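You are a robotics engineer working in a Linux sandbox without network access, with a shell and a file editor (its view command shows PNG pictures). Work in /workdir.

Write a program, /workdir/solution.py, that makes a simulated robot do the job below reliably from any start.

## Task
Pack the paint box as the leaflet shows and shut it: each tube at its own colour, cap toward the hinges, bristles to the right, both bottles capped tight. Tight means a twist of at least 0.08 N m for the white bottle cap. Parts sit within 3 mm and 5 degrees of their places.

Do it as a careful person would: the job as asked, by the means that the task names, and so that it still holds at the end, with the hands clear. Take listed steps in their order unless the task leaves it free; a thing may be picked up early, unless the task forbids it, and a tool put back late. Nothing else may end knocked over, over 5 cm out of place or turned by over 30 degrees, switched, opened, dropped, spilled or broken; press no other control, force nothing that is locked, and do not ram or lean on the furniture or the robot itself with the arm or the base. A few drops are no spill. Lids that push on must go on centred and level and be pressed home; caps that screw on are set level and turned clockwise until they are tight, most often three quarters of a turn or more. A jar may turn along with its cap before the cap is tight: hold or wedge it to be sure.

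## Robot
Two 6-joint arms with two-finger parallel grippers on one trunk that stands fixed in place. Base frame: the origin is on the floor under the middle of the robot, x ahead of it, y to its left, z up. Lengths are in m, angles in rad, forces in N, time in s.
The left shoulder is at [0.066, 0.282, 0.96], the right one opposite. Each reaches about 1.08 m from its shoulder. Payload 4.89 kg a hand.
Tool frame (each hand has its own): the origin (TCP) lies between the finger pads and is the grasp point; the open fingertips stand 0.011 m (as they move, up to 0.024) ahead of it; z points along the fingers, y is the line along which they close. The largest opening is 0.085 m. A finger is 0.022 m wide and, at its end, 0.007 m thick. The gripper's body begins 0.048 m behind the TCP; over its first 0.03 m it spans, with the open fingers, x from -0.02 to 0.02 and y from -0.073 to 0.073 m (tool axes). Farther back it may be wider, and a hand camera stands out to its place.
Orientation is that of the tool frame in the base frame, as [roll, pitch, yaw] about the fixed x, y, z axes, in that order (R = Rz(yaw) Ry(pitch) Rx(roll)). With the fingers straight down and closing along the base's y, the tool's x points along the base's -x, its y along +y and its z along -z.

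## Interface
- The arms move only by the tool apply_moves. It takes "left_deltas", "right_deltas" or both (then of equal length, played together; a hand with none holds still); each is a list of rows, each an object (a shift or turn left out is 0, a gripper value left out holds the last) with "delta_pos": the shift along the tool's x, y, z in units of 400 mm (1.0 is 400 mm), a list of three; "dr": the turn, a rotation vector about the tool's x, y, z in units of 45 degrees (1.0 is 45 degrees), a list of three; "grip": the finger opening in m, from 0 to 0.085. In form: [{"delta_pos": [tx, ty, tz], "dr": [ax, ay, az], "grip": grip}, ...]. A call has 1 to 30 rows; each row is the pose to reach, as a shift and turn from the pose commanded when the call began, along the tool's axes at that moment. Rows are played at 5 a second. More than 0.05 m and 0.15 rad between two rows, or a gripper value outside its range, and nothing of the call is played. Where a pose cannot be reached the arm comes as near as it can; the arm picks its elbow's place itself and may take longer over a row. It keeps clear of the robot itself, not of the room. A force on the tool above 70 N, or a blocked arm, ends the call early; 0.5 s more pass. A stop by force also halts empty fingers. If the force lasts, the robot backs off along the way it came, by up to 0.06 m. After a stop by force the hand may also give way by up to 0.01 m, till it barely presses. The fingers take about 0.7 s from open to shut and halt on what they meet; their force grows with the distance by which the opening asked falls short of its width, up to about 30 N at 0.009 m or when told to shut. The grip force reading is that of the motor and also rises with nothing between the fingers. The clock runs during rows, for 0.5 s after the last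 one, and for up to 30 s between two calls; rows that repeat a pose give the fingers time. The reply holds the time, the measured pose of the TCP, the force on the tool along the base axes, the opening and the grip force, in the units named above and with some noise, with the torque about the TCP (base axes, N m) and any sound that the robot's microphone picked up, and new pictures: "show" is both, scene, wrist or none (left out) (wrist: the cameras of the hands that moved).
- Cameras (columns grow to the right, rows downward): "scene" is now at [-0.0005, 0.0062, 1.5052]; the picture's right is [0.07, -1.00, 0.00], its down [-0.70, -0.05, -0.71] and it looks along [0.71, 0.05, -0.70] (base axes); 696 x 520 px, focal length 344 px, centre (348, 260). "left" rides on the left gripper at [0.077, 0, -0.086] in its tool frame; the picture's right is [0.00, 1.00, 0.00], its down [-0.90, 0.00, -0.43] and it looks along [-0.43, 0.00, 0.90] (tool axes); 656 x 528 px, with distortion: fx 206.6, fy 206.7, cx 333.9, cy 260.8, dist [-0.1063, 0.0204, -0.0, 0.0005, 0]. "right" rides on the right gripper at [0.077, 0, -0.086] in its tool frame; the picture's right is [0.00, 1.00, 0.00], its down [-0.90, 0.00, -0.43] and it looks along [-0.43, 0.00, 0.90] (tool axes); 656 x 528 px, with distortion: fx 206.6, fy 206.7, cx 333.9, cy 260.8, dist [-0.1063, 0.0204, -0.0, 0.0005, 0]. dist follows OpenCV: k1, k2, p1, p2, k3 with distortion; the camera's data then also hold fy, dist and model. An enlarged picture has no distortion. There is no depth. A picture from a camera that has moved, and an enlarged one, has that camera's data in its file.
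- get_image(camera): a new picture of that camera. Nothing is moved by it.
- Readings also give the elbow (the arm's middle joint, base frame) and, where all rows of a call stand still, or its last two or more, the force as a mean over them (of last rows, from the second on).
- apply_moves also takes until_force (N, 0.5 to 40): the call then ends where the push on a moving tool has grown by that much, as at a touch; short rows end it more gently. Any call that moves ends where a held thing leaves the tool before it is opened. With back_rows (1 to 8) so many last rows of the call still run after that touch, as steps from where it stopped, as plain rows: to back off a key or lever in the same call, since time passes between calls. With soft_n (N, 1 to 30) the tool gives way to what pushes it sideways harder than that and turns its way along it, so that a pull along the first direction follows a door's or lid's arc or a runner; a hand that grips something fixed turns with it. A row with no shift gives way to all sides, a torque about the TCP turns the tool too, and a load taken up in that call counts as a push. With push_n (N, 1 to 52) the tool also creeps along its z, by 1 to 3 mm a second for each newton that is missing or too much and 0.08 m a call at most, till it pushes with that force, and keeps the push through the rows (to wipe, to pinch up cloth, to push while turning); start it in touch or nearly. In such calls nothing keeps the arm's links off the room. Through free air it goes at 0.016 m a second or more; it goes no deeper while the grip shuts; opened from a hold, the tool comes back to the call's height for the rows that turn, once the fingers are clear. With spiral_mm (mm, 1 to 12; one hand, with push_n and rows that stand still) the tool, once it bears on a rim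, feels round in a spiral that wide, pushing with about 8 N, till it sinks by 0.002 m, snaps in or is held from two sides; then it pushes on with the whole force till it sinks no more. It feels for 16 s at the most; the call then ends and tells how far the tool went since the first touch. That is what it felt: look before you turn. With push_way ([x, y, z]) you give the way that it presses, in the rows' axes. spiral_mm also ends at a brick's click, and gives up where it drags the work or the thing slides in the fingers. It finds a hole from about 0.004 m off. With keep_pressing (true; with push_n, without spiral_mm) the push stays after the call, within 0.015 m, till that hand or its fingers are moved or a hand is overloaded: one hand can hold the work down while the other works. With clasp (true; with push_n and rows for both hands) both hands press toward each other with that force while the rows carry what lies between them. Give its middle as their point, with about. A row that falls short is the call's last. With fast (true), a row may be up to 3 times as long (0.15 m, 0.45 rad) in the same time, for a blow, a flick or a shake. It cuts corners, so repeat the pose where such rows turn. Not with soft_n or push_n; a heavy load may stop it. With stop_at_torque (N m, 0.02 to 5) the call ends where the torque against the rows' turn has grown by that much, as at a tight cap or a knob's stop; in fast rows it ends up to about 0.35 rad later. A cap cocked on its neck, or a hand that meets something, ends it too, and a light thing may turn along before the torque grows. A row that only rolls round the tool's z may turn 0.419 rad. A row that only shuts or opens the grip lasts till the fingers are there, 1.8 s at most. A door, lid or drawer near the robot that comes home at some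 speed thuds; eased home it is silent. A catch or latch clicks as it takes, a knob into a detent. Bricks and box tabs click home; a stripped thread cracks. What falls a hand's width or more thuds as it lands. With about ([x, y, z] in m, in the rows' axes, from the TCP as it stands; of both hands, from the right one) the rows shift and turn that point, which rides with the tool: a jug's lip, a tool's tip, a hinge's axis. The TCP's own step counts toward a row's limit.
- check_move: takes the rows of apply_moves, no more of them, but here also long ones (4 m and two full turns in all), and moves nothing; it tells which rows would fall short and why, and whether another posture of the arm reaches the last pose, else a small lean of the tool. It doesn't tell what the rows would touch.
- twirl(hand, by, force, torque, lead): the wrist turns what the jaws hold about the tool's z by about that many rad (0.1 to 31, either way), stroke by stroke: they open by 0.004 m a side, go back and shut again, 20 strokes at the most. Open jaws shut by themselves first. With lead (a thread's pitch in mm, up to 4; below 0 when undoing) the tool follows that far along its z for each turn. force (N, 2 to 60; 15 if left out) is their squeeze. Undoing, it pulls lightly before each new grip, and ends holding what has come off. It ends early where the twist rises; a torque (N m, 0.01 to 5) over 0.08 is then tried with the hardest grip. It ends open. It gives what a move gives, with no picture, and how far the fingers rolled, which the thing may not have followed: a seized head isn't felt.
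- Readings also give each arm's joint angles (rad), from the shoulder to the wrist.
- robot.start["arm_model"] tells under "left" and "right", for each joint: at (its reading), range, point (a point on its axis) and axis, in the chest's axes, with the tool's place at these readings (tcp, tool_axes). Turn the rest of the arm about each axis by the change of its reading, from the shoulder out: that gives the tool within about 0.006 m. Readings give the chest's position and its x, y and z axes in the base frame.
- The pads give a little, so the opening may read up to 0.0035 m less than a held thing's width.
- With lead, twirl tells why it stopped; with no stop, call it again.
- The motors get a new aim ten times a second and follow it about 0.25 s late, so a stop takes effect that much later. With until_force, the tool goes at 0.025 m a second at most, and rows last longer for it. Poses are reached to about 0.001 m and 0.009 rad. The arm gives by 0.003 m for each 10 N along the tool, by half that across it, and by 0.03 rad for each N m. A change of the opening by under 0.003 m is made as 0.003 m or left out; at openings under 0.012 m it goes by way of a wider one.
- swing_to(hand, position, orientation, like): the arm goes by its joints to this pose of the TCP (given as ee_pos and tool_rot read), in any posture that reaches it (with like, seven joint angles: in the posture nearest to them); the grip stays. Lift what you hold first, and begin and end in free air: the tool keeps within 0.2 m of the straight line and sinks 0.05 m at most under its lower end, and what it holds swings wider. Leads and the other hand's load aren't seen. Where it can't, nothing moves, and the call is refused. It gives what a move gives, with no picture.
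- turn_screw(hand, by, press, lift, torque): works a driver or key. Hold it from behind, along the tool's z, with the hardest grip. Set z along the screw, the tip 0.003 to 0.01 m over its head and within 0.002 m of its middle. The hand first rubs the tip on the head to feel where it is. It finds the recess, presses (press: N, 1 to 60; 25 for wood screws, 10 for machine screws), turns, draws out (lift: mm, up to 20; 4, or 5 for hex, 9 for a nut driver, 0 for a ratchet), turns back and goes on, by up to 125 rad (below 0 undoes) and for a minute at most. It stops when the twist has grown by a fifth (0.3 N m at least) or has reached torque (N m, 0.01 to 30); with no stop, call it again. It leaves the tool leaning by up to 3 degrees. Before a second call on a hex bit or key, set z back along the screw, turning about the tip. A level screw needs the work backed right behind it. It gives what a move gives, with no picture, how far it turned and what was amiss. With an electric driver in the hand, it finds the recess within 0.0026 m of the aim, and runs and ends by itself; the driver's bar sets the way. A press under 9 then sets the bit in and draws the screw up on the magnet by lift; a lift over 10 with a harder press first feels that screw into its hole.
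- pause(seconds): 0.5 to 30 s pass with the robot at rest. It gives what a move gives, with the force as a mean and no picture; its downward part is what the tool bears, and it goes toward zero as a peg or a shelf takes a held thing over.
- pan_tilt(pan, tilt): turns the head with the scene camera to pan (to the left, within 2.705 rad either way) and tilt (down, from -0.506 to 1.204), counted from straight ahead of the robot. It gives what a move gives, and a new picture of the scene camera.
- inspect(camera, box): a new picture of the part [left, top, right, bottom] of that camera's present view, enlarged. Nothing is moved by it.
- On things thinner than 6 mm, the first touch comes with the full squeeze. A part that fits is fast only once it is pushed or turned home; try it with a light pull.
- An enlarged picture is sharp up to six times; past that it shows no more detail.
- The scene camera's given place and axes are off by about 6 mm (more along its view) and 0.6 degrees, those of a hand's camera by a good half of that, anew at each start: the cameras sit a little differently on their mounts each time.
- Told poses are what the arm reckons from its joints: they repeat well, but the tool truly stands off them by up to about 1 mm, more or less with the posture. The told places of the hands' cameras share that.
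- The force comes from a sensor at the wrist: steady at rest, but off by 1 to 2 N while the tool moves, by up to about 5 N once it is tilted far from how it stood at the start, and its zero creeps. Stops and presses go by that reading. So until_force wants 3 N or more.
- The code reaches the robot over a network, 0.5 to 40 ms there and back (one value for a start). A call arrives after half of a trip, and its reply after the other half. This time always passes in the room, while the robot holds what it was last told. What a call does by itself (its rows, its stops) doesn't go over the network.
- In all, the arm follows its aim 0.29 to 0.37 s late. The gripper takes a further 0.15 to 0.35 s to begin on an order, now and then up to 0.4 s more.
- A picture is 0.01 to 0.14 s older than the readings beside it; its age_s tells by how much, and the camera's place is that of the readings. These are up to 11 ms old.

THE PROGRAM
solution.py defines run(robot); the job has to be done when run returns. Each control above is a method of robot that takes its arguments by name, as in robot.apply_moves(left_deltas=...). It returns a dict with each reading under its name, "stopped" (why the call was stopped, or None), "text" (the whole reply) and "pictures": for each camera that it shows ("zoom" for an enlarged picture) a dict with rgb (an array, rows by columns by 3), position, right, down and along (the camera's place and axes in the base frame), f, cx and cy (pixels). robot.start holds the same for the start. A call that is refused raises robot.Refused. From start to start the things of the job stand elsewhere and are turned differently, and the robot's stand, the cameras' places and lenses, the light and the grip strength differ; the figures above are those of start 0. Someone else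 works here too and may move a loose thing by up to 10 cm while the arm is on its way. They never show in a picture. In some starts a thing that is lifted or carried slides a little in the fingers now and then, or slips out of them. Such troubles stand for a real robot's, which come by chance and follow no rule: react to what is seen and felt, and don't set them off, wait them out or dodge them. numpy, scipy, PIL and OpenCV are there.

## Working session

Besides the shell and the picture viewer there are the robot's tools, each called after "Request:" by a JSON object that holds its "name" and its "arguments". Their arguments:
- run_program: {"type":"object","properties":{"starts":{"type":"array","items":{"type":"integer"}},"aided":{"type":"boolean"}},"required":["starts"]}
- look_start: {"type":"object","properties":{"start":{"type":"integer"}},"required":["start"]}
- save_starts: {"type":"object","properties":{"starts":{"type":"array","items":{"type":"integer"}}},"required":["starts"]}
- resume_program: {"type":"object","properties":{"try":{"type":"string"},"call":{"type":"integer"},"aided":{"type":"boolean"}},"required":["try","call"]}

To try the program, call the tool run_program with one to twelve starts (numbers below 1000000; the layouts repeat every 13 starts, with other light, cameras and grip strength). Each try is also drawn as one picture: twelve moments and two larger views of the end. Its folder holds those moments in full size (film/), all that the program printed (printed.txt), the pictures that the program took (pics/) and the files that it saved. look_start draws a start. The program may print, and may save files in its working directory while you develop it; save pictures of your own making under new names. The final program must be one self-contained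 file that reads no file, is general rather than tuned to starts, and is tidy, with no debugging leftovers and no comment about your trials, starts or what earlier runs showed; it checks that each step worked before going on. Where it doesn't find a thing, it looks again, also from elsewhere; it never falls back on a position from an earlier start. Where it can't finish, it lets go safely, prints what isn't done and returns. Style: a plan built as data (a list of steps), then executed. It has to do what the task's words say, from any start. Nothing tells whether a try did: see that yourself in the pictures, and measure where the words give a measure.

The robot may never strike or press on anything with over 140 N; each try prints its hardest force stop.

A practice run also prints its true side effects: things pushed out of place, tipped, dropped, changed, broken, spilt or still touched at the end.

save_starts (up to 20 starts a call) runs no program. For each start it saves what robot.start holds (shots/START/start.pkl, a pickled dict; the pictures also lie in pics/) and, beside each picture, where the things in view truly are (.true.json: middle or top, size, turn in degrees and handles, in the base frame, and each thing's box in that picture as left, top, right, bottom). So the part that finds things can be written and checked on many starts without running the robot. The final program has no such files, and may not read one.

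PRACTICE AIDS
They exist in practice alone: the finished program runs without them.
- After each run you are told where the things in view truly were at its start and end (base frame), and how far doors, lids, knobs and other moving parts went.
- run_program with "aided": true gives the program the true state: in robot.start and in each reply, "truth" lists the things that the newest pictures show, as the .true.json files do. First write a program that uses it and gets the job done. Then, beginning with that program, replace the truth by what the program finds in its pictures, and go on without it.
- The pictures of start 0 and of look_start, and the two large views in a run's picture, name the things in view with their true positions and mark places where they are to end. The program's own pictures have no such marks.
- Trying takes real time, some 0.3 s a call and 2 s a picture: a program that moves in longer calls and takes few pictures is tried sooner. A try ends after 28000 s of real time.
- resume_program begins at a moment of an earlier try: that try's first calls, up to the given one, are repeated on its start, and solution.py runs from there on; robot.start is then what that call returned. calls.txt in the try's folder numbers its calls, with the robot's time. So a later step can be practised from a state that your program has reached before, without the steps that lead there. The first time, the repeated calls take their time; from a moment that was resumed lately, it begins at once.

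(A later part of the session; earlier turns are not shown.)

```bash
cd /workdir; cat src/75_closing.py src/80_plan.py dev/hooks.py dev/res.sh dev/build.sh dev/ed.py
```

```text
# ---------------------------------------------------------------------------------- the box, the caps and the lid

BOX_GRIP = tool_pose((0.130, SOCKET_ROW * MM, 0.0105), 90 * DEG)
BOX_PIVOT, BOX_HOME, BOX_BACKS = -0.03, 0.015, (0.072, 0.06, 0.05)
CAP_GRIP = tool_pose((0, 0, tip_ahead(0.025) - 4.5 * MM), 90 * DEG)
CAP_LOOSE, CAP_TIGHT, CAP_TORQUE = 57, 52, 0.14


def lag_of_box(arm, block_width, way):
    """How the box lags behind the hand that turns it one way, told by how far it has prised the fingers apart."""
    angles, pivot = np.arange(25) * DEG, shift(*BOX_GRIP[:3, 3])
    twist = np.interp(arm.width, (block_width + 0.022 * np.sin(angles)) / np.cos(angles), angles)
    return pivot @ turn('z', -way * twist) @ inv(pivot)


class Packer(Handler):
    """The robot at the bench, with all that the job asks of it."""

    def find_everything(self):
        self.persist(lambda: any(part.pose is not None for part in self.scene.parts), self.survey, 3, 'the things are not in sight')

    def carrier(self, boxes):
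        """An arm and its grip that can slide the box through these poses, or None."""
        scene, boxes = self.scene, np.array([self.scene.box, *boxes])
        for lean, arm, way in itertools.product(sorted(range(-12, 13, 2), key=abs), self.rig.arms, (0, np.pi)):
            grip = BOX_GRIP @ turn('y', lean * DEG) @ shift(z=-tip_ahead(0.06)) @ turn('z', way)
            spare, rolls, _ = arm.linkage.solve(boxes @ grip)
            if spare.min() > 0.008 and np.abs(np.diff(rolls)).max() < 1 and all(
                    links_room(arm, box @ grip, [(BENCH, scene.bench)] + scene.case(box), PARKING[arm.other.name]) > 0 for box in boxes):
                return arm, grip
        return None

    def slide_box(self, boxes):
        """Take the box by the block of its sockets and slide it through these poses."""
        scene = self.scene
        if not self.carrier(boxes):
            raise Trouble('there is no way to slide the box')
        arm, grip = self.carrier(boxes)
        self.travel(arm, shift(z=HOVER) @ scene.box @ grip, 0.068)
        if not scene.refit_box([arm.look(apply(scene.box, [(0.06, -0.1, 0.04), (0.16, 0.05, 0.04), (0.16, -0.1, 0)]))]):
            return self.look_round()
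        arm.steer(shift(z=0.035) @ scene.box @ grip, 0.7 * MM)
        if arm.feel(scene.box @ grip) > 2 * MM:
            raise Trouble('the fingers met something on their way to the box')
        arm.jaws(0.0)
        scene.move_box(levelled(scene.box, MAT_TOP))
        block_width, way = arm.width, np.sign(heading(inv(boxes[0]) @ boxes[:2][-1]))
        for box in boxes + boxes[-1:]:
            stopped = arm.play(arm.path(box @ inv(scene.box) @ arm.aim, step=0.008, swing=0.06))
            scene.move_box(levelled(arm.pose @ inv(grip) @ lag_of_box(arm, block_width, way), MAT_TOP))
            if stopped or gap(arm.aim, scene.box @ grip)[1] > 28 * DEG:
                break
        arm.play(arm.path(scene.box @ grip, swing=0.06))
        arm.jaws(0.068)
        arm.move(shift(z=HOVER) @ arm.aim)
        if not scene.refit_box(self.look_about(scene.box[:3, 3])):
            self.look_round()

    def box_at(self, y, angle=0.0):
        """The box's pose on the middle line of the mat, turned by an angle from how it stands."""
        return pose(apply(self.scene.bench, (0, y, 0))) @ turn('z', heading(self.scene.box) + angle)

    def turn_box(self):
        """Clear one thing out of the box's way, or if nothing is in it, slide the box up to a quarter of the way round."""
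        scene, ways = self.scene, []
        for part in scene.parts:
            if part.pose is None and part.searches < 3:
                return self.look_for(part)
        angle = heading(inv(scene.box) @ scene.bench)
        for sweep in (angle, angle - np.sign(angle) * 2 * np.pi):
            boxes = [self.box_at(np.interp(abs(sweep - part), (15 * DEG, 50 * DEG), (BOX_HOME, BOX_PIVOT)), part)
                     for part in np.linspace(0, sweep, 2 + int(abs(sweep) / (6 * DEG)))]
            stage = boxes[:len(boxes) // 2 + 1] if abs(sweep) > 120 * DEG else boxes
            if abs(sweep) < 215 * DEG and self.carrier(stage):
                swept = [thing for box in boxes for thing in scene.case(box)]
                blockers = [part for part in scene.parts if self.holder(part) or part.pose is not None
                            and not scene.in_box(part.pose) and room(part.shape, part.pose, swept) < 5 * MM]
                ways.append((sorted(blockers, key=lambda part: not self.holder(part)), swept, stage))
        if not ways:
            raise Trouble('there is no way to turn the box')
        blockers, swept, stage = min(ways, key=lambda way: len(way[0]))
        if not blockers:
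            return self.slide_box(stage)
        spots = Route(scene, self.rig.arms, blockers[0]).free_spots(swept)
        goals = [Station(spot.pose, spot.cost, final=True) for spot in spots]
        backs = [self.box_at(y) for y in BOX_BACKS if y > (inv(scene.bench) @ scene.box)[1, 3] + 0.012 and self.carrier([self.box_at(y)])]
        if backs and not Route(scene, self.rig.arms, blockers[0], goals).holds():
            self.slide_box(backs[:1])
        else:
            self.advance(blockers[0], goals)

    def face_box(self):
        def facing():
            return abs(heading(inv(self.scene.bench) @ self.scene.box)) < 25 * DEG

        self.persist(facing, self.turn_box, 24, 'the box does not face the robot')

    def tighten(self, cap, seat):
        """Turn a cap that sits on its bottle until the twist is there; tells whether it went down and is tight."""
        scene = self.scene
        arm = max(self.rig.arms, key=lambda arm: arm.spare(scene.box @ seat.pose @ CAP_GRIP))
        self.travel(arm, shift(z=HOVER) @ scene.box @ seat.pose @ CAP_GRIP, 0.035)
        scene.refit_box([arm.look(cap.corners(), 0.03)])
        tool = levelled(scene.box @ seat.pose, cap.pose[2, 3]) @ CAP_GRIP
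        arm.steer(shift(z=0.014) @ tool)
        if arm.feel(tool, step=0.003) > 2 * MM:
            raise Trouble('the fingers met something on their way to the cap')
        reply = arm.twirl(by=14, torque=CAP_TORQUE, lead=2.5)
        cap.pose = levelled(cap.pose, min(cap.pose[2, 3], arm.pose[2, 3] - CAP_GRIP[2, 3]))
        arm.jaws(0.035)
        arm.move(shift(z=HOVER) @ arm.aim)
        self.sight(arm, cap, shift(z=HOVER) @ tool, 0.035)
        return 'rose to the torque' in reply['text']

    def screw_on(self, cap, x):
        loose, tight = Seat((x, SOCKET_ROW, CAP_LOOSE), 6, askew=10 * DEG), Seat((x, SOCKET_ROW, CAP_TIGHT), 0)
        halfway, twists = Seat((x, SOCKET_ROW, (CAP_LOOSE + CAP_TIGHT) / 2), 0, askew=10 * DEG), [False]

        def attempt():
            if not any(self.is_seated(cap, seat) for seat in (halfway, tight)):
                self.pack(cap, loose)
            twists.append(self.tighten(cap, loose))

        self.persist(lambda: twists[-1] and self.is_seated(cap, tight), attempt, 4, 'the cap is not tight')

    def at_tab(self, angle):
        """The tool's pose when its fingertips pinch the sides of the lid's tab, with the lid so far open."""
        box = self.scene.box
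        pivot = apply(box @ hinged(angle), (0, -0.2165, 0.01425))
        return tool_pose(pivot, heading(box) + np.pi / 2, box[:2, 0] * 45 * DEG) @ shift(z=4 * MM - tip_ahead(0.04))

    def look_at_lid(self, arm):
        self.travel(arm, self.at_tab(self.scene.lid) @ shift(z=-0.06), 0.06)
        lid = self.scene.box @ hinged(self.scene.lid)
        self.scene.refit_lid([arm.look(apply(lid, [(-0.08, -0.22, 0.03), (0.08, -0.22, -0.03), (0, -0.1, 0)]))])

    def lower_lid(self):
        """Lead the lid down by its tab."""
        scene = self.scene
        arc = np.array([self.at_tab(angle) for angle in np.linspace(scene.lid, 0, 10)])
        arm = max(self.rig.arms, key=lambda arm: arm.spare(arc).min())
        self.look_at_lid(arm)
        arm.steer(self.at_tab(scene.lid) @ shift(z=-0.02), 0.7 * MM)
        arm.feel(self.at_tab(scene.lid), 5)
        arm.jaws(0.034)
        if arm.width > 0.037:
            steps = np.r_[np.arange(scene.lid, 6 * DEG, -2.5 * DEG), np.arange(min(scene.lid, 6 * DEG), 0, -0.5 * DEG)]
            arm.play([self.at_tab(angle) for angle in steps[steps > 2 * DEG]])
            arm.play([self.at_tab(angle) for angle in steps[steps <= 2 * DEG]] + [self.at_tab(0)], until_force=6)
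            scene.lid = min(steps, key=lambda angle: gap(self.at_tab(angle), arm.pose)[0], default=0.0)
        arm.jaws(0.06)
        arm.move(arm.aim @ shift(z=-0.06))
        self.look_at_lid(arm)

    def shut_lid(self):
        self.persist(lambda: self.scene.lid < 1.2 * DEG, self.lower_lid, 3, 'the lid is not shut')

    def stand_back(self):
        """Put down what the hands hold and take them clear of the bench."""
        for arm in self.rig.arms:
            self.persist(lambda: not arm.held, lambda: self.give_up(arm.held), 3, f'the {arm.name} hand is not empty')
        for arm in self.rig.arms:
            self.persist(lambda: gap(arm.aim, PARKING[arm.name])[0] < 0.02, lambda: self.park(arm), 3, f'the {arm.name} hand is not clear')


# ---------------------------------------------------------------------------------- the job

def plan(scene):
    """The leaflet's steps, each as its words, the skill that does it and that skill's arguments."""
    tube_releases = [(x, 0, z) for x in (0, -1, 1) for z in (3, 3.8, 5)]
    return [
        ('find the box and the parts', Packer.find_everything),
        ('turn the box to face the robot', Packer.face_box),
        *[(f'lay the {tube.name} in its slot', Packer.pack, tube, Seat((x, 46.3, 12.3), 6, RESTING_TUBE, tube_releases))
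          for tube, x in zip(scene.tubes.values(), SLOTS)],
        ('lay the keeper bar over the tubes', Packer.pack, scene.bar, Seat((0, BAR_NOTCH, 29.3), 15.7)),
        ('slide the divider in', Packer.pack, scene.divider, Seat((DIVIDER_GROOVE, SOCKET_ROW, 21), 32)),
        ('stand the dipper in its socket', Packer.pack, scene.dipper, Seat((SOCKETS[0], SOCKET_ROW, 21), 12)),
        *[('stand a bottle in its socket', Packer.pack, bottle, Seat((x, SOCKET_ROW, 31), 12))
          for bottle, x in zip(scene.bottles, SOCKETS[1:])],
        *[('screw a cap on tight', Packer.screw_on, cap, x) for cap, x in zip(scene.caps, SOCKETS[1:])],
        *[('lay a brush in the racks', Packer.pack, brush, Seat((-74, y, 30.3), 8, releases=[(0, 0, z) for z in (0.5, 3, 5, 7, 8)]))
          for brush, y in zip(scene.brushes, NOTCHES)],
        ('shut the lid', Packer.shut_lid),
    ]


def run(robot):
    packer = Packer(robot)
    steps = plan(packer.scene)
    try:
        while steps:
            _, skill, *arguments = steps[0]
            skill(packer, *arguments)
            steps.pop(0)
    except Trouble as trouble:
        print(f'Stopped, as {trouble}. Not done:', '; '.join(words for words, *_ in steps))
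    try:
        packer.stand_back()
    except Trouble as trouble:
        print(f'Could not stand back, as {trouble}.')


# ================= dev hooks
import pickle, time, sys, traceback
np.set_printoptions(precision=1, suppress=True, linewidth=200)
LOG = open('log.txt', 'w'); COUNT = [0, 0]; RIG = []
def log(*a):
    print('%5.0f/%d' % (RIG[0].state['time'] if RIG else 0, COUNT[1]), *a, file=LOG, flush=True)
def show(T): return np.r_[T[:3, 3] * 1000, Rotation.from_matrix(T[:3, :3]).as_euler('xyz', degrees=True)].round(1)
def dev(T): s = six_of(T); return np.r_[s[:3] * 1000, s[3:] / DEG].round(1)
def tell(h):
    y, l = yaw_and_lean(h.tool); return '%s%s(%.2f,%.2f) y%.0f l%.0f/%.0f o%.0f c%.1f' % (h.arm.name[0], '^' * h.station.airborne, *h.tool[:2, 3], y / DEG, *(l / DEG), (h.opening - h.grip.width) / MM, h.cost)
def wrap(cls, name, after=None, before=None):
    old = getattr(cls, name, None)
    if old is None: return
    def new(self, *a, **k):
        memo = before(self, *a, **k) if before else None
        r = old(self, *a, **k)
        if after: after(self, r, memo, *a, **k)
        return r
    setattr(cls, name, new)
def _call(self, r, m, control, **k):
    COUNT[1] += 1
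    if not RIG: RIG.append(self)
    extra = [l for l in r['text'].split('\n') if l and not l.startswith(('left', 'right', 'time', 'chest', 'head', 'hardest press', 'stops so far'))]
    if extra and control != 'inspect': log('   >', control, ' | '.join(extra).replace('; the commanded pose now lies on the row\'s line, as far along as the tool got', '').replace('the force on the tool changed by as much as was asked', 'touch')[:200])
wrap(Rig, 'call', _call)
TRUTH = []
def vs_truth(part):
    c = [np.array(a['centre']) for a in TRUTH if a['name'].split()[-1] == part.name.split()[-1]]
    if not c or part.pose is None: return ''
    return 'err %s' % min(((part.pose[:3, 3] - p) * 1000 for p in c), key=np.linalg.norm).round(1)
def camera_pose(picture):
    return pose(picture['position'], Rotation.from_matrix(np.stack([picture['right'], picture['down'], picture['along']], axis=1)).as_matrix())
def _look(self, v, m, *a, **k):
    COUNT[0] += 1; v.n = COUNT[0]; TRUTH[:] = self.rig.state.get('truth') or []
    pickle.dump(dict(jpg=cv2.imencode('.jpg', v.rgb, [1, 97])[1], f=v.f, cx=v.centre[0] + .5, cy=v.centre[1] + .5, tool=v.tool, mount=self.mount, width=self.width, arm=self.name, other=(self.other.pose, self.other.width), truth=list(TRUTH), grey=self.grey, in_hand=self.in_hand, held=self.held and PK[0].scene.parts.index(self.held),
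                     scene=dict(bench=PK[0].scene.bench, box=PK[0].scene.box, lid=PK[0].scene.lid, poses=[p.pose for p in PK[0].scene.parts])), open('v%03d.pkl' % v.n, 'wb'))
wrap(Arm, 'look', _look)
PK = []
wrap(Packer, '__init__', lambda self, *a: PK.append(self))
wrap(Route, 'holds', lambda self, r, t0: log('route', self.part.name, '%.0fs' % (time.process_time() - t0), ' | '.join(tell(h) for h in r or [])), lambda self: time.process_time())
GR = []
wrap(Scene, 'grade', lambda self, r, m, *a: GR.append(round(r * 100)))
SU = []; _support = support
def support(*a): r = _support(*a); SU.append(round(r * 100)); return r
wrap(Scene, 'settled', lambda self, r, m, views, part, T: log('  settled v%d' % COUNT[0], part.name, GR[-3:], dev(inv(T) @ r[1])))
wrap(Watcher, 'sight', lambda self, r, m, arm, part, *a: TRUTH and log('   ', vs_truth(part)))
wrap(Arm, 'press', lambda self, r, m, T, f: log('  press', (self.pose - T)[:3, 3] * 1000, self.read('force'), self.read('wrist_torque')))
wrap(Scene, 'find_near', lambda self, r, m, views, part, *a: log('  find_near v%d' % COUNT[0], part.name, sorted(GR[-20:])[-4:], part.pose is not None and show(part.pose), vs_truth(part)))
wrap(Scene, 'find_parts', lambda self, r, old, *a: log('  found v%d' % COUNT[0], *[(p.name, p.pose is not None and show(p.pose)[:3].round().tolist()) for p in old] if len(old) < 6 else ['missing', [p.name for p in old if p.pose is None]]), lambda self, *a: [p for p in self.parts if p.pose is None])
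wrap(Scene, 'refit_box', lambda self, r, old, *a: log('  box v%d' % COUNT[0], r, dev(inv(old) @ self.box)), lambda self, *a: self.box)
wrap(Watcher, 'check_load', lambda self, r, old, arm, *a: log('  load v%d' % COUNT[0], SU[-2:], np.r_[(arm.in_hand - old)[:3, 3] * 1000, dev(arm.in_hand @ inv(old))[3:]], vs_truth(arm.held)), lambda self, arm, *a: arm.in_hand)
wrap(Arm, 'jaws', lambda self, r, m, o: log('  jaws %.1f -> %.1f' % (o / MM, self.width / MM), self.read('gripper_force'), self.read('force')))
wrap(Arm, 'feel', lambda self, r, m, T, *a, **k: log('  feel %.1f' % (r * 1000), (self.pose - T)[:3, 3] * 1000, self.read('force')))
wrap(Handler, 'is_seated', lambda self, r, m, part, seat: part.pose is not None and not any(a.held for a in self.rig.arms) and self.scene.in_box(part.pose) and log('seated', part.name, r, GR[-1:], show(inv(seat.pose) @ inv(self.scene.box) @ part.pose), vs_truth(part)))
wrap(Packer, 'slide_box', lambda self, r, m, boxes: log('  slid', show(inv(self.scene.bench) @ self.scene.box)))
wrap(Route, 'drag', lambda self, r, m: log('  drag', r and (r[0].name, show(r[1]), r[2] * 1000)))
wrap(Arm, 'play', lambda self, r, m, poses, *a, **k: not self.held and self.width > .055 and self.read('gripper_force') > 12 and log('  play', self.width, self.read('force'), self.read('wrist_torque'), show(inv(PK[0].scene.bench) @ PK[0].scene.box)[[0, 1, 5]]))
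_ti = Trouble.__init__
def _trouble(self, *a): _ti(self, *a); log('TROUBLE', *a, GR[-2:], SU[-2:])
Trouble.__init__ = _trouble
def snapshot(pk, i):
    S = pk.scene
    pickle.dump(dict(step=i, call=COUNT[1], bench=S.bench, box=S.box, lid=S.lid, greys=[a.grey for a in pk.rig.arms], poses=[p.pose for p in S.parts], arms=[(a.aim, a.mount, a.held and S.parts.index(a.held), a.in_hand, a.held_width) for a in pk.rig.arms],
                     state={k: v for k, v in pk.rig.state.items() if k != 'pictures'}, lenses={k: {**v, 'rgb': v['rgb'].shape} for k, v in pk.rig.lenses.items()}), open('s%02d.pkl' % i, 'wb'))
RESUME = None
_plan0 = plan
def plan(scene):
    def logged(i, words, action):
        def f(pk, *a):
            snapshot(pk, i); log('== step', i, words); return action(pk, *a)
        return f
    steps = [(w, logged(i, w, act), *a) for i, (w, act, *a) in enumerate(_plan0(scene))]
    return steps[RESUME['step']:] if RESUME else steps
_pinit = Packer.__init__
def _resumed(self, robot):
    if RESUME:
        class R:
            start = {**RESUME['state'], 'pictures': {k: {**v, 'rgb': np.zeros(v['rgb'], np.uint8)} for k, v in RESUME['lenses'].items()}}
            def __getattr__(s, n): return getattr(robot, n)
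        _pinit(self, R()); S = self.scene; COUNT[1] = RESUME['call']
        S.bench, S.box, S.lid = (RESUME[k] for k in ('bench', 'box', 'lid'))
        for a, g in zip(self.rig.arms, RESUME.get('greys') or [RESUME['grey']] * 2): a.grey = g
        for p, T in zip(S.parts, RESUME['poses']): p.pose = T
        for a, (aim, mount, held, in_hand, w) in zip(self.rig.arms, RESUME['arms']):
            a.aim, a.mount, a.held, a.in_hand, a.held_width = aim, mount, None if held is None else S.parts[held], in_hand, w
    else: _pinit(self, robot)
Packer.__init__ = _resumed
# res.sh run step [extra files]: build a solution that resumes at a step; prints the call number
cd /workdir; r=$(ls -d runs/*$1 | tail -1); n=$2; shift; shift
python - <<P > tmp/res.py
import base64,pickle,sys
b=open('$r/s%02d.pkl'%$n,'rb').read(); print('import base64\nRESUME = pickle.loads(base64.b64decode(%r))'%base64.b64encode(b)); print('$r call',pickle.loads(b)['call'],file=sys.stderr)
P
sh dev/build.sh tmp/res.py "$@"
cd /workdir; cat src/*.py dev/hooks.py "$@" > solution.py; python -c "import ast;ast.parse(open('/workdir/solution.py').read())"
import os; os.chdir('/workdir')
def sub(f,a,b):
    import glob; f=glob.glob('src/%s*'%f)[0] if '/' not in f else f
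    s=open(f).read(); assert s.count(a)==1,(f,a[:80],s.count(a)); open(f,'w').write(s.replace(a,b))
def between(f,a,z,b):
    "replace from the start of a up to (not including) z"
    import glob; f=glob.glob('src/%s*'%f)[0] if '/' not in f else f
    s=open(f).read(); assert s.count(a)==1,(f,a[:80],s.count(a)); i=s.index(a); j=s.index(z,i+1) if z else len(s); open(f,'w').write(s[:i]+b+s[j:])
```

```bash
cd /workdir; grep -h "jaws" runs/029_start43/log.txt | head -40 | cut -c1-60; echo; grep -h "jaws" runs/030_start40/log.txt | head -30| cut -c1-60; cat /tmp/bash_jobs.1000/7eab89eec587/stdout
```

```text
   35/25   jaws 33.5 -> 33.9 0.0 [-0.3 -0.6  0.1]
   72/54   jaws 33.5 -> 33.6 0.1 [-0.2 -0.8  0.1]
   89/68   jaws 33.5 -> 33.9 0.0 [ 0.  -0.3  0.8]
  129/99   jaws 33.5 -> 33.6 0.1 [ 0.  -0.6  0.1]
  143/110   jaws 33.5 -> 33.9 0.0 [ 0.2 -0.3  0.4]
  181/139   jaws 33.5 -> 33.6 0.1 [ 0.2 -0.8  0. ]
  198/153   jaws 33.5 -> 33.3 0.1 [ 0.  -0.8  0. ]
  234/182   jaws 33.5 -> 33.9 0.1 [-0.2 -0.8  0.6]
  240/185   jaws 85.0 -> 85.2 0.0 [-0.2 -0.7 -0.7]

   72/54   jaws 33.5 -> 33.7 0.0 [0.1 1.  0.8]
  122/95   jaws 33.5 -> 33.2 0.1 [0.1 0.7 0.7]
  174/137   jaws 33.5 -> 33.7 0.0 [-0.3  1.8  0.7]
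  233/185   jaws 33.5 -> 34.1 0.0 [0.4 2.  0.4]
  279/221   jaws 33.5 -> 33.7 0.1 [-0.2  1.7  0.3]
  335/266   jaws 33.5 -> 33.7 0.1 [-0.5  2.3  0.6]
  387/308   jaws 33.5 -> 33.2 0.0 [1.  2.2 0.3]
  393/311   jaws 85.0 -> 85.1 0.0 [ 0.3  2.9 -0.1]
src/25_shapes.py:135:MAT = Kind('mat', Shape([block((-429, 429), (-159, 159), (-12, 0), 'mat')], 4 * MM), [(LEVEL, 2)])
src/35_search.py:8:TINTS = {**PAINTS, 'mat': (-0.1, 0, 0), 'label': (0.1, 0.06, 0.07), 'black': (-1.0, 0.04, 0.01),
```

```bash
cd /workdir; cat runs/029_start43/printed.txt | head -60 | cut -c1-200; grep -v "box v\|settled\|>" runs/029_start43/log.txt | sed -n 1,60p | cut -c1-160
```

```text
    0/12 {'stopped': None, 'text': 'every row is in reach', 'every row is in reach': '', 'truth': [{'name': 'walnut paint box', 'centre': [0.829, 0.116, 0.771],
    0/12 route white tube 0s l(0.92,0.45) y3 l0/-5 o12 c0.0 | l(0.90,0.17) y-2 l-0/-5 o6 c0.7
   24/17     err [1.  1.  0.7]
   30/21   feel 0.0 [0. 0. 0.] [-0.3 -0.8  0.5]
   34/24 white move 19.5 19.2/32.2 (1.5s) | 20.1/0.0
   36/26 route yellow tube 0s l(0.78,0.40) y3 l0/-5 o12 c0.0 | l(0.90,0.17) y-2 l-0/-5 o6 c0.7
   39/30     err [1.2 0.5 0.3]
   43/32   feel -0.7 [ 0.2  0.4 -0.7] [ 0.1 -0.6  0.7]
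   47/35 yellow move 19 21.3/6.6 (1.6s) | 21.3/6.0
   50/38 yellow move 19 21.3/7.3 (1.6s) | 21.3/7.6
   55/41 yellow move 19 21.3/7.0 (1.6s) | 21.3/7.5
   58/44 yellow move 19 21.3/7.3 (1.6s) | 21.3/7.4
   63/47 yellow move 19 21.3/7.3 (1.6s) | 21.3/7.5
   67/50 yellow move 19 21.3/7.5 (1.5s) | 21.3/7.9
   68/51    up 21.3/6.9
   71/53    again 21.3/7.5
   74/55 route ochre tube 0s l(0.92,0.33) y-2 l-0/-5 o12 c0.0 | l(0.90,0.17) y-2 l-0/-5 o6 c0.7
   77/59     err [1.3 1.  0.5]
   84/64   feel 0.2 [-0.3  0.1  0.2] [-0.3 -0.1  0.5]
   88/67 ochre still 19.5 20.1/5.0 (2.1s) | 20.1/0.7
   90/69 route orange tube 0s l(0.79,0.52) y-6 l-1/-5 o12 c0.0 | l(0.90,0.17) y-2 l-0/-5 o6 c0.7
   94/73     err [1.  0.4 0.6]
  100/77   feel 0.1 [ 0.7 -0.1  0.1] [-0.2 -0.9  0.4]
  104/80 orange move 18 20.4/12.5 (1.6s) | 20.4/12.0
  108/83 orange move 18 20.4/8.4 (1.6s) | 20.4/8.7
  112/86 orange move 18 20.4/7.7 (1.6s) | 20.4/7.4
  116/89 orange move 18 20.4/10.4 (1.5s) | 20.4/10.3
  120/92 orange move 18 20.4/8.0 (1.6s) | 20.4/8.0
  124/95 orange move 18 20.4/10.5 (1.6s) | 20.4/10.2
  125/96    up 20.4/9.8
  128/98    again 20.4/10.7
  130/100 route crimson tube 0s l(0.92,0.39) y-7 l-1/-5 o12 c0.0 | l(0.90,0.17) y-2 l-0/-5 o6 c0.7
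  133/104     err [1.2 1.  0.5]
  137/106   feel 0.0 [ 0. -0.  0.] [ 0.  -0.8  0.9]
  142/109 crimson move2 19.5 19.2/0.0 (2.5s) | 19.2/0.1
  145/111 route violet tube 0s l(0.78,0.33) y-7 l-1/-5 o12 c0.0 | l(0.90,0.17) y-2 l-0/-5 o6 c0.7
  148/115     err [1.3 0.4 0.6]
  152/117   feel 0.1 [-0.2  0.1  0.1] [0.  0.  0.2]
  155/120 violet ramp 19.5 21.3/9.1 (1.7s) | 21.3/9.0
  159/123 violet ramp 19.5 21.3/5.9 (1.7s) | 21.3/5.3
  164/126 violet ramp 19.5 21.3/9.2 (1.9s) | 21.3/8.8
  168/129 violet ramp 19.5 21.3/5.3 (1.7s) | 21.3/5.4
  172/132 violet ramp 19.5 21.3/8.5 (1.9s) | 21.3/8.6
  176/135 violet ramp 19.5 21.3/8.7 (1.7s) | 21.3/8.5
  177/136    up 21.3/8.8
  180/138    again 21.3/8.6
  182/140 route blue tube 0s l(0.79,0.46) y-1 l-0/-5 o12 c0.0 | l(0.90,0.17) y-2 l-0/-5 o6 c0.7
  185/144     err [1.2 0.5 0.3]
  189/146   feel 0.4 [ 0.6 -0.4  0.4] [-0.1 -0.8  0.4]
  193/149 blue force 19.5 20.4/21.8 (1.6s) | 19.5/20.4
  196/152 blue force 19.5 19.2/1.2 (1.6s) | 19.2/0.7
  199/154 route umber tube 0s l(0.93,0.51) y-2 l-0/-5 o12 c0.0 | l(0.90,0.17) y-2 l-0/-5 o6 c0.7
  202/158     err [0.9 0.9 0.6]
  206/160   feel -0.3 [-0.   0.6 -0.3] [-0.4 -0.9  0.3]
  210/163 umber still 20.3 21.6/2.4 (1.3s) | 21.6/3.5
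  214/166 umber still 20.3 21.6/3.2 (1.3s) | 21.6/3.7
  217/169 umber still 20.3 21.6/3.5 (1.3s) | 21.6/4.0
  221/172 umber still 20.3 21.3/3.9 (1.3s) | 21.3/3.9
  225/175 umber still 20.3 21.3/3.6 (1.2s) | 21.3/3.6
  229/178 umber still 20.3 21.3/4.0 (1.3s) | 21.3/3.1
```

```bash
cd /workdir; grep -v "box v\|settled\|>\|route\|err\|feel" runs/030_start40/log.txt | sed -n 1,90p | cut -c1-140
```

```text
   40/30 TROUBLE the white tube is not seen in the fingers [81, 77] [16, 22]
   71/53 white 21.50 0.2:21.6/0.7/0.6 0.4:21.6/0.3/0.0 0.6:21.6/2.2/1.7 0.8:21.6/2.3/2.2 1.0:21.6/2.6/2.3 1.1:21.6/2.6/2.6 1.2:21.6/2.2/2.8 
   98/77    carried at 0.6 1.5
  121/94 yellow 21.50 0.2:21.6/0.3/0.3 0.4:21.6/0.2/0.1 0.6:21.6/1.6/1.9 0.8:21.6/2.6/2.2 1.0:21.6/2.1/2.4 1.1:21.6/2.6/2.6 1.2:21.6/2.0/2.4
  150/119    carried at 0.8 2.1
  172/136 ochre 21.40 0.2:21.1/0.7/1.0 0.4:21.6/0.1/0.8 0.6:21.1/2.2/1.9 0.8:21.1/2.4/2.2 1.0:21.1/2.6/2.2 1.1:21.1/2.0/2.3 1.2:21.1/2.5/2.7
  193/155    carried at 0.4 1.3
  232/184 orange 21.30 0.2:21.6/0.1/0.0 0.4:21.1/1.4/2.2 0.6:21.1/0.5/0.1 0.8:20.9/1.4/1.5 1.0:21.1/0.5/0.5 1.1:20.9/2.2/2.0 1.2:20.9/2.3/2.
  262/209    carried at 0.6 1.9
  277/220 crimson 21.10 0.2:21.1/0.7/0.3 0.4:21.1/0.2/0.5 0.6:21.1/0.5/1.6 0.8:21.1/2.5/1.5 1.0:21.1/2.2/2.1 1.1:21.1/2.6/2.5
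  306/245    carried at 0.8 1.4
  333/265 violet 21.30 0.2:21.1/0.8/0.4 0.4:21.1/0.2/0.4 0.6:21.1/0.0/0.1 0.8:21.1/1.7/2.4 1.0:21.1/2.4/2.5 1.1:21.1/2.9/2.2 1.2:21.1/2.1/2.
  354/284 TROUBLE the blue tube is not seen in the fingers [79, 73] [24, 24]
  385/307 blue 21.10 0.2:21.1/0.8/0.3 0.4:21.1/0.3/0.4 0.6:20.9/1.9/2.0 0.8:21.1/0.5/0.4 1.0:20.9/2.1/1.9 1.1:20.9/2.5/2.6 1.2:20.9/2.4/2.4 
```

```bash
cd /workdir; sed -n '/== step 20/,$p' runs/028_start29/log.txt | cut -c1-220; sed -n '/== step 20/,$p' runs/028_start41/log.txt | cut -c1-220; grep -h -A12 "== step 20" runs/02[127]*/log.txt | grep "jaws 34\|>" | cut -c1-150
```

```text
  895/538 == step 20 shut the lid
  901/540   jaws 85.0 -> 85.1 0.1 [-0.1  1.2 -1.2]
  909/545   feel 0.9 [ 0.  -0.1  1.2] [-1.   0.9  3.5]
  912/546   jaws 34.0 -> 40.0 41.5 [-2.7  3.3  6.3]
  918/547    > apply_moves heard: thud | stopped in row 30 (left hand): the held thing left the tool; the commanded pose is now the measured one
  918/547 TROUBLE apply_moves was refused: row 1 steps farther than a row can; nothing moved [59, 53] [63, 53]
  928/555   feel 0.1 [0.3 0.3 0.5] [0.3 0.9 0.5]
  930/556   jaws 34.0 -> 33.7 0.1 [0.3 0.8 0.5]
  931/557   jaws 60.0 -> 59.6 0.0 [0.3 0.6 1. ]
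  940/566   feel 0.6 [-0.4  0.5  0.5] [0.3 0.8 1. ]
  942/567   jaws 34.0 -> 33.7 0.1 [0.2 1.  0.9]
  943/568   jaws 60.0 -> 59.6 0.0 [0.3 0.8 0.9]
  946/571 TROUBLE the lid is not shut [59, 53] [63, 53]
  951/573   jaws 85.0 -> 85.1 0.0 [0.4 0.3 0.1]
  766/495 == step 20 shut the lid
  772/497   jaws 85.0 -> 85.1 0.1 [-0.1 -0.2 -0.8]
  778/501   feel 0.6 [-0.5 -0.7  0.4] [ 1.6  2.1 -1.7]
  780/502   jaws 34.0 -> 40.0 24.4 [3.2 1.9 1. ]
  792/505    > apply_moves stopped in row 4 (left hand): touch
  794/506   jaws 60.0 -> 59.6 0.0 [ 2.   1.9 -1.6]
  801/511   jaws 85.0 -> 85.1 0.0 [ 0.7  1.6 -0.3]
 1453/859   jaws 34.0 -> 39.9 21.6 [0.7 2.6 3.5]
 1465/862    > apply_moves stopped in row 4 (left hand): touch
 1467/863   jaws 60.0 -> 60.8 0.1 [0.6 0.3 0.8]
 1474/868   jaws 85.0 -> 85.1 0.1 [0.5 0.5 0.4]
 1022/650   jaws 85.0 -> 85.3 0.1 [ 0.4 -0.6  0.3]
 1032/656   jaws 34.0 -> 39.9 17.8 [-0.5 -2.6  0.9]
 1046/660   jaws 60.0 -> 60.9 0.0 [-1.1  0.8  0.8]
 1052/665   jaws 85.0 -> 85.3 0.0 [-1.  -0.3  0.1]
  836/542   jaws 34.0 -> 40.0 22.1 [-0.3  2.8  4.4]
  848/545    > apply_moves stopped in row 4 (left hand): touch
  849/546   jaws 60.0 -> 60.8 0.0 [-1.6  2.9  2.1]
  856/551   jaws 85.0 -> 85.1 0.1 [-0.7  0.6 -0.3]
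```

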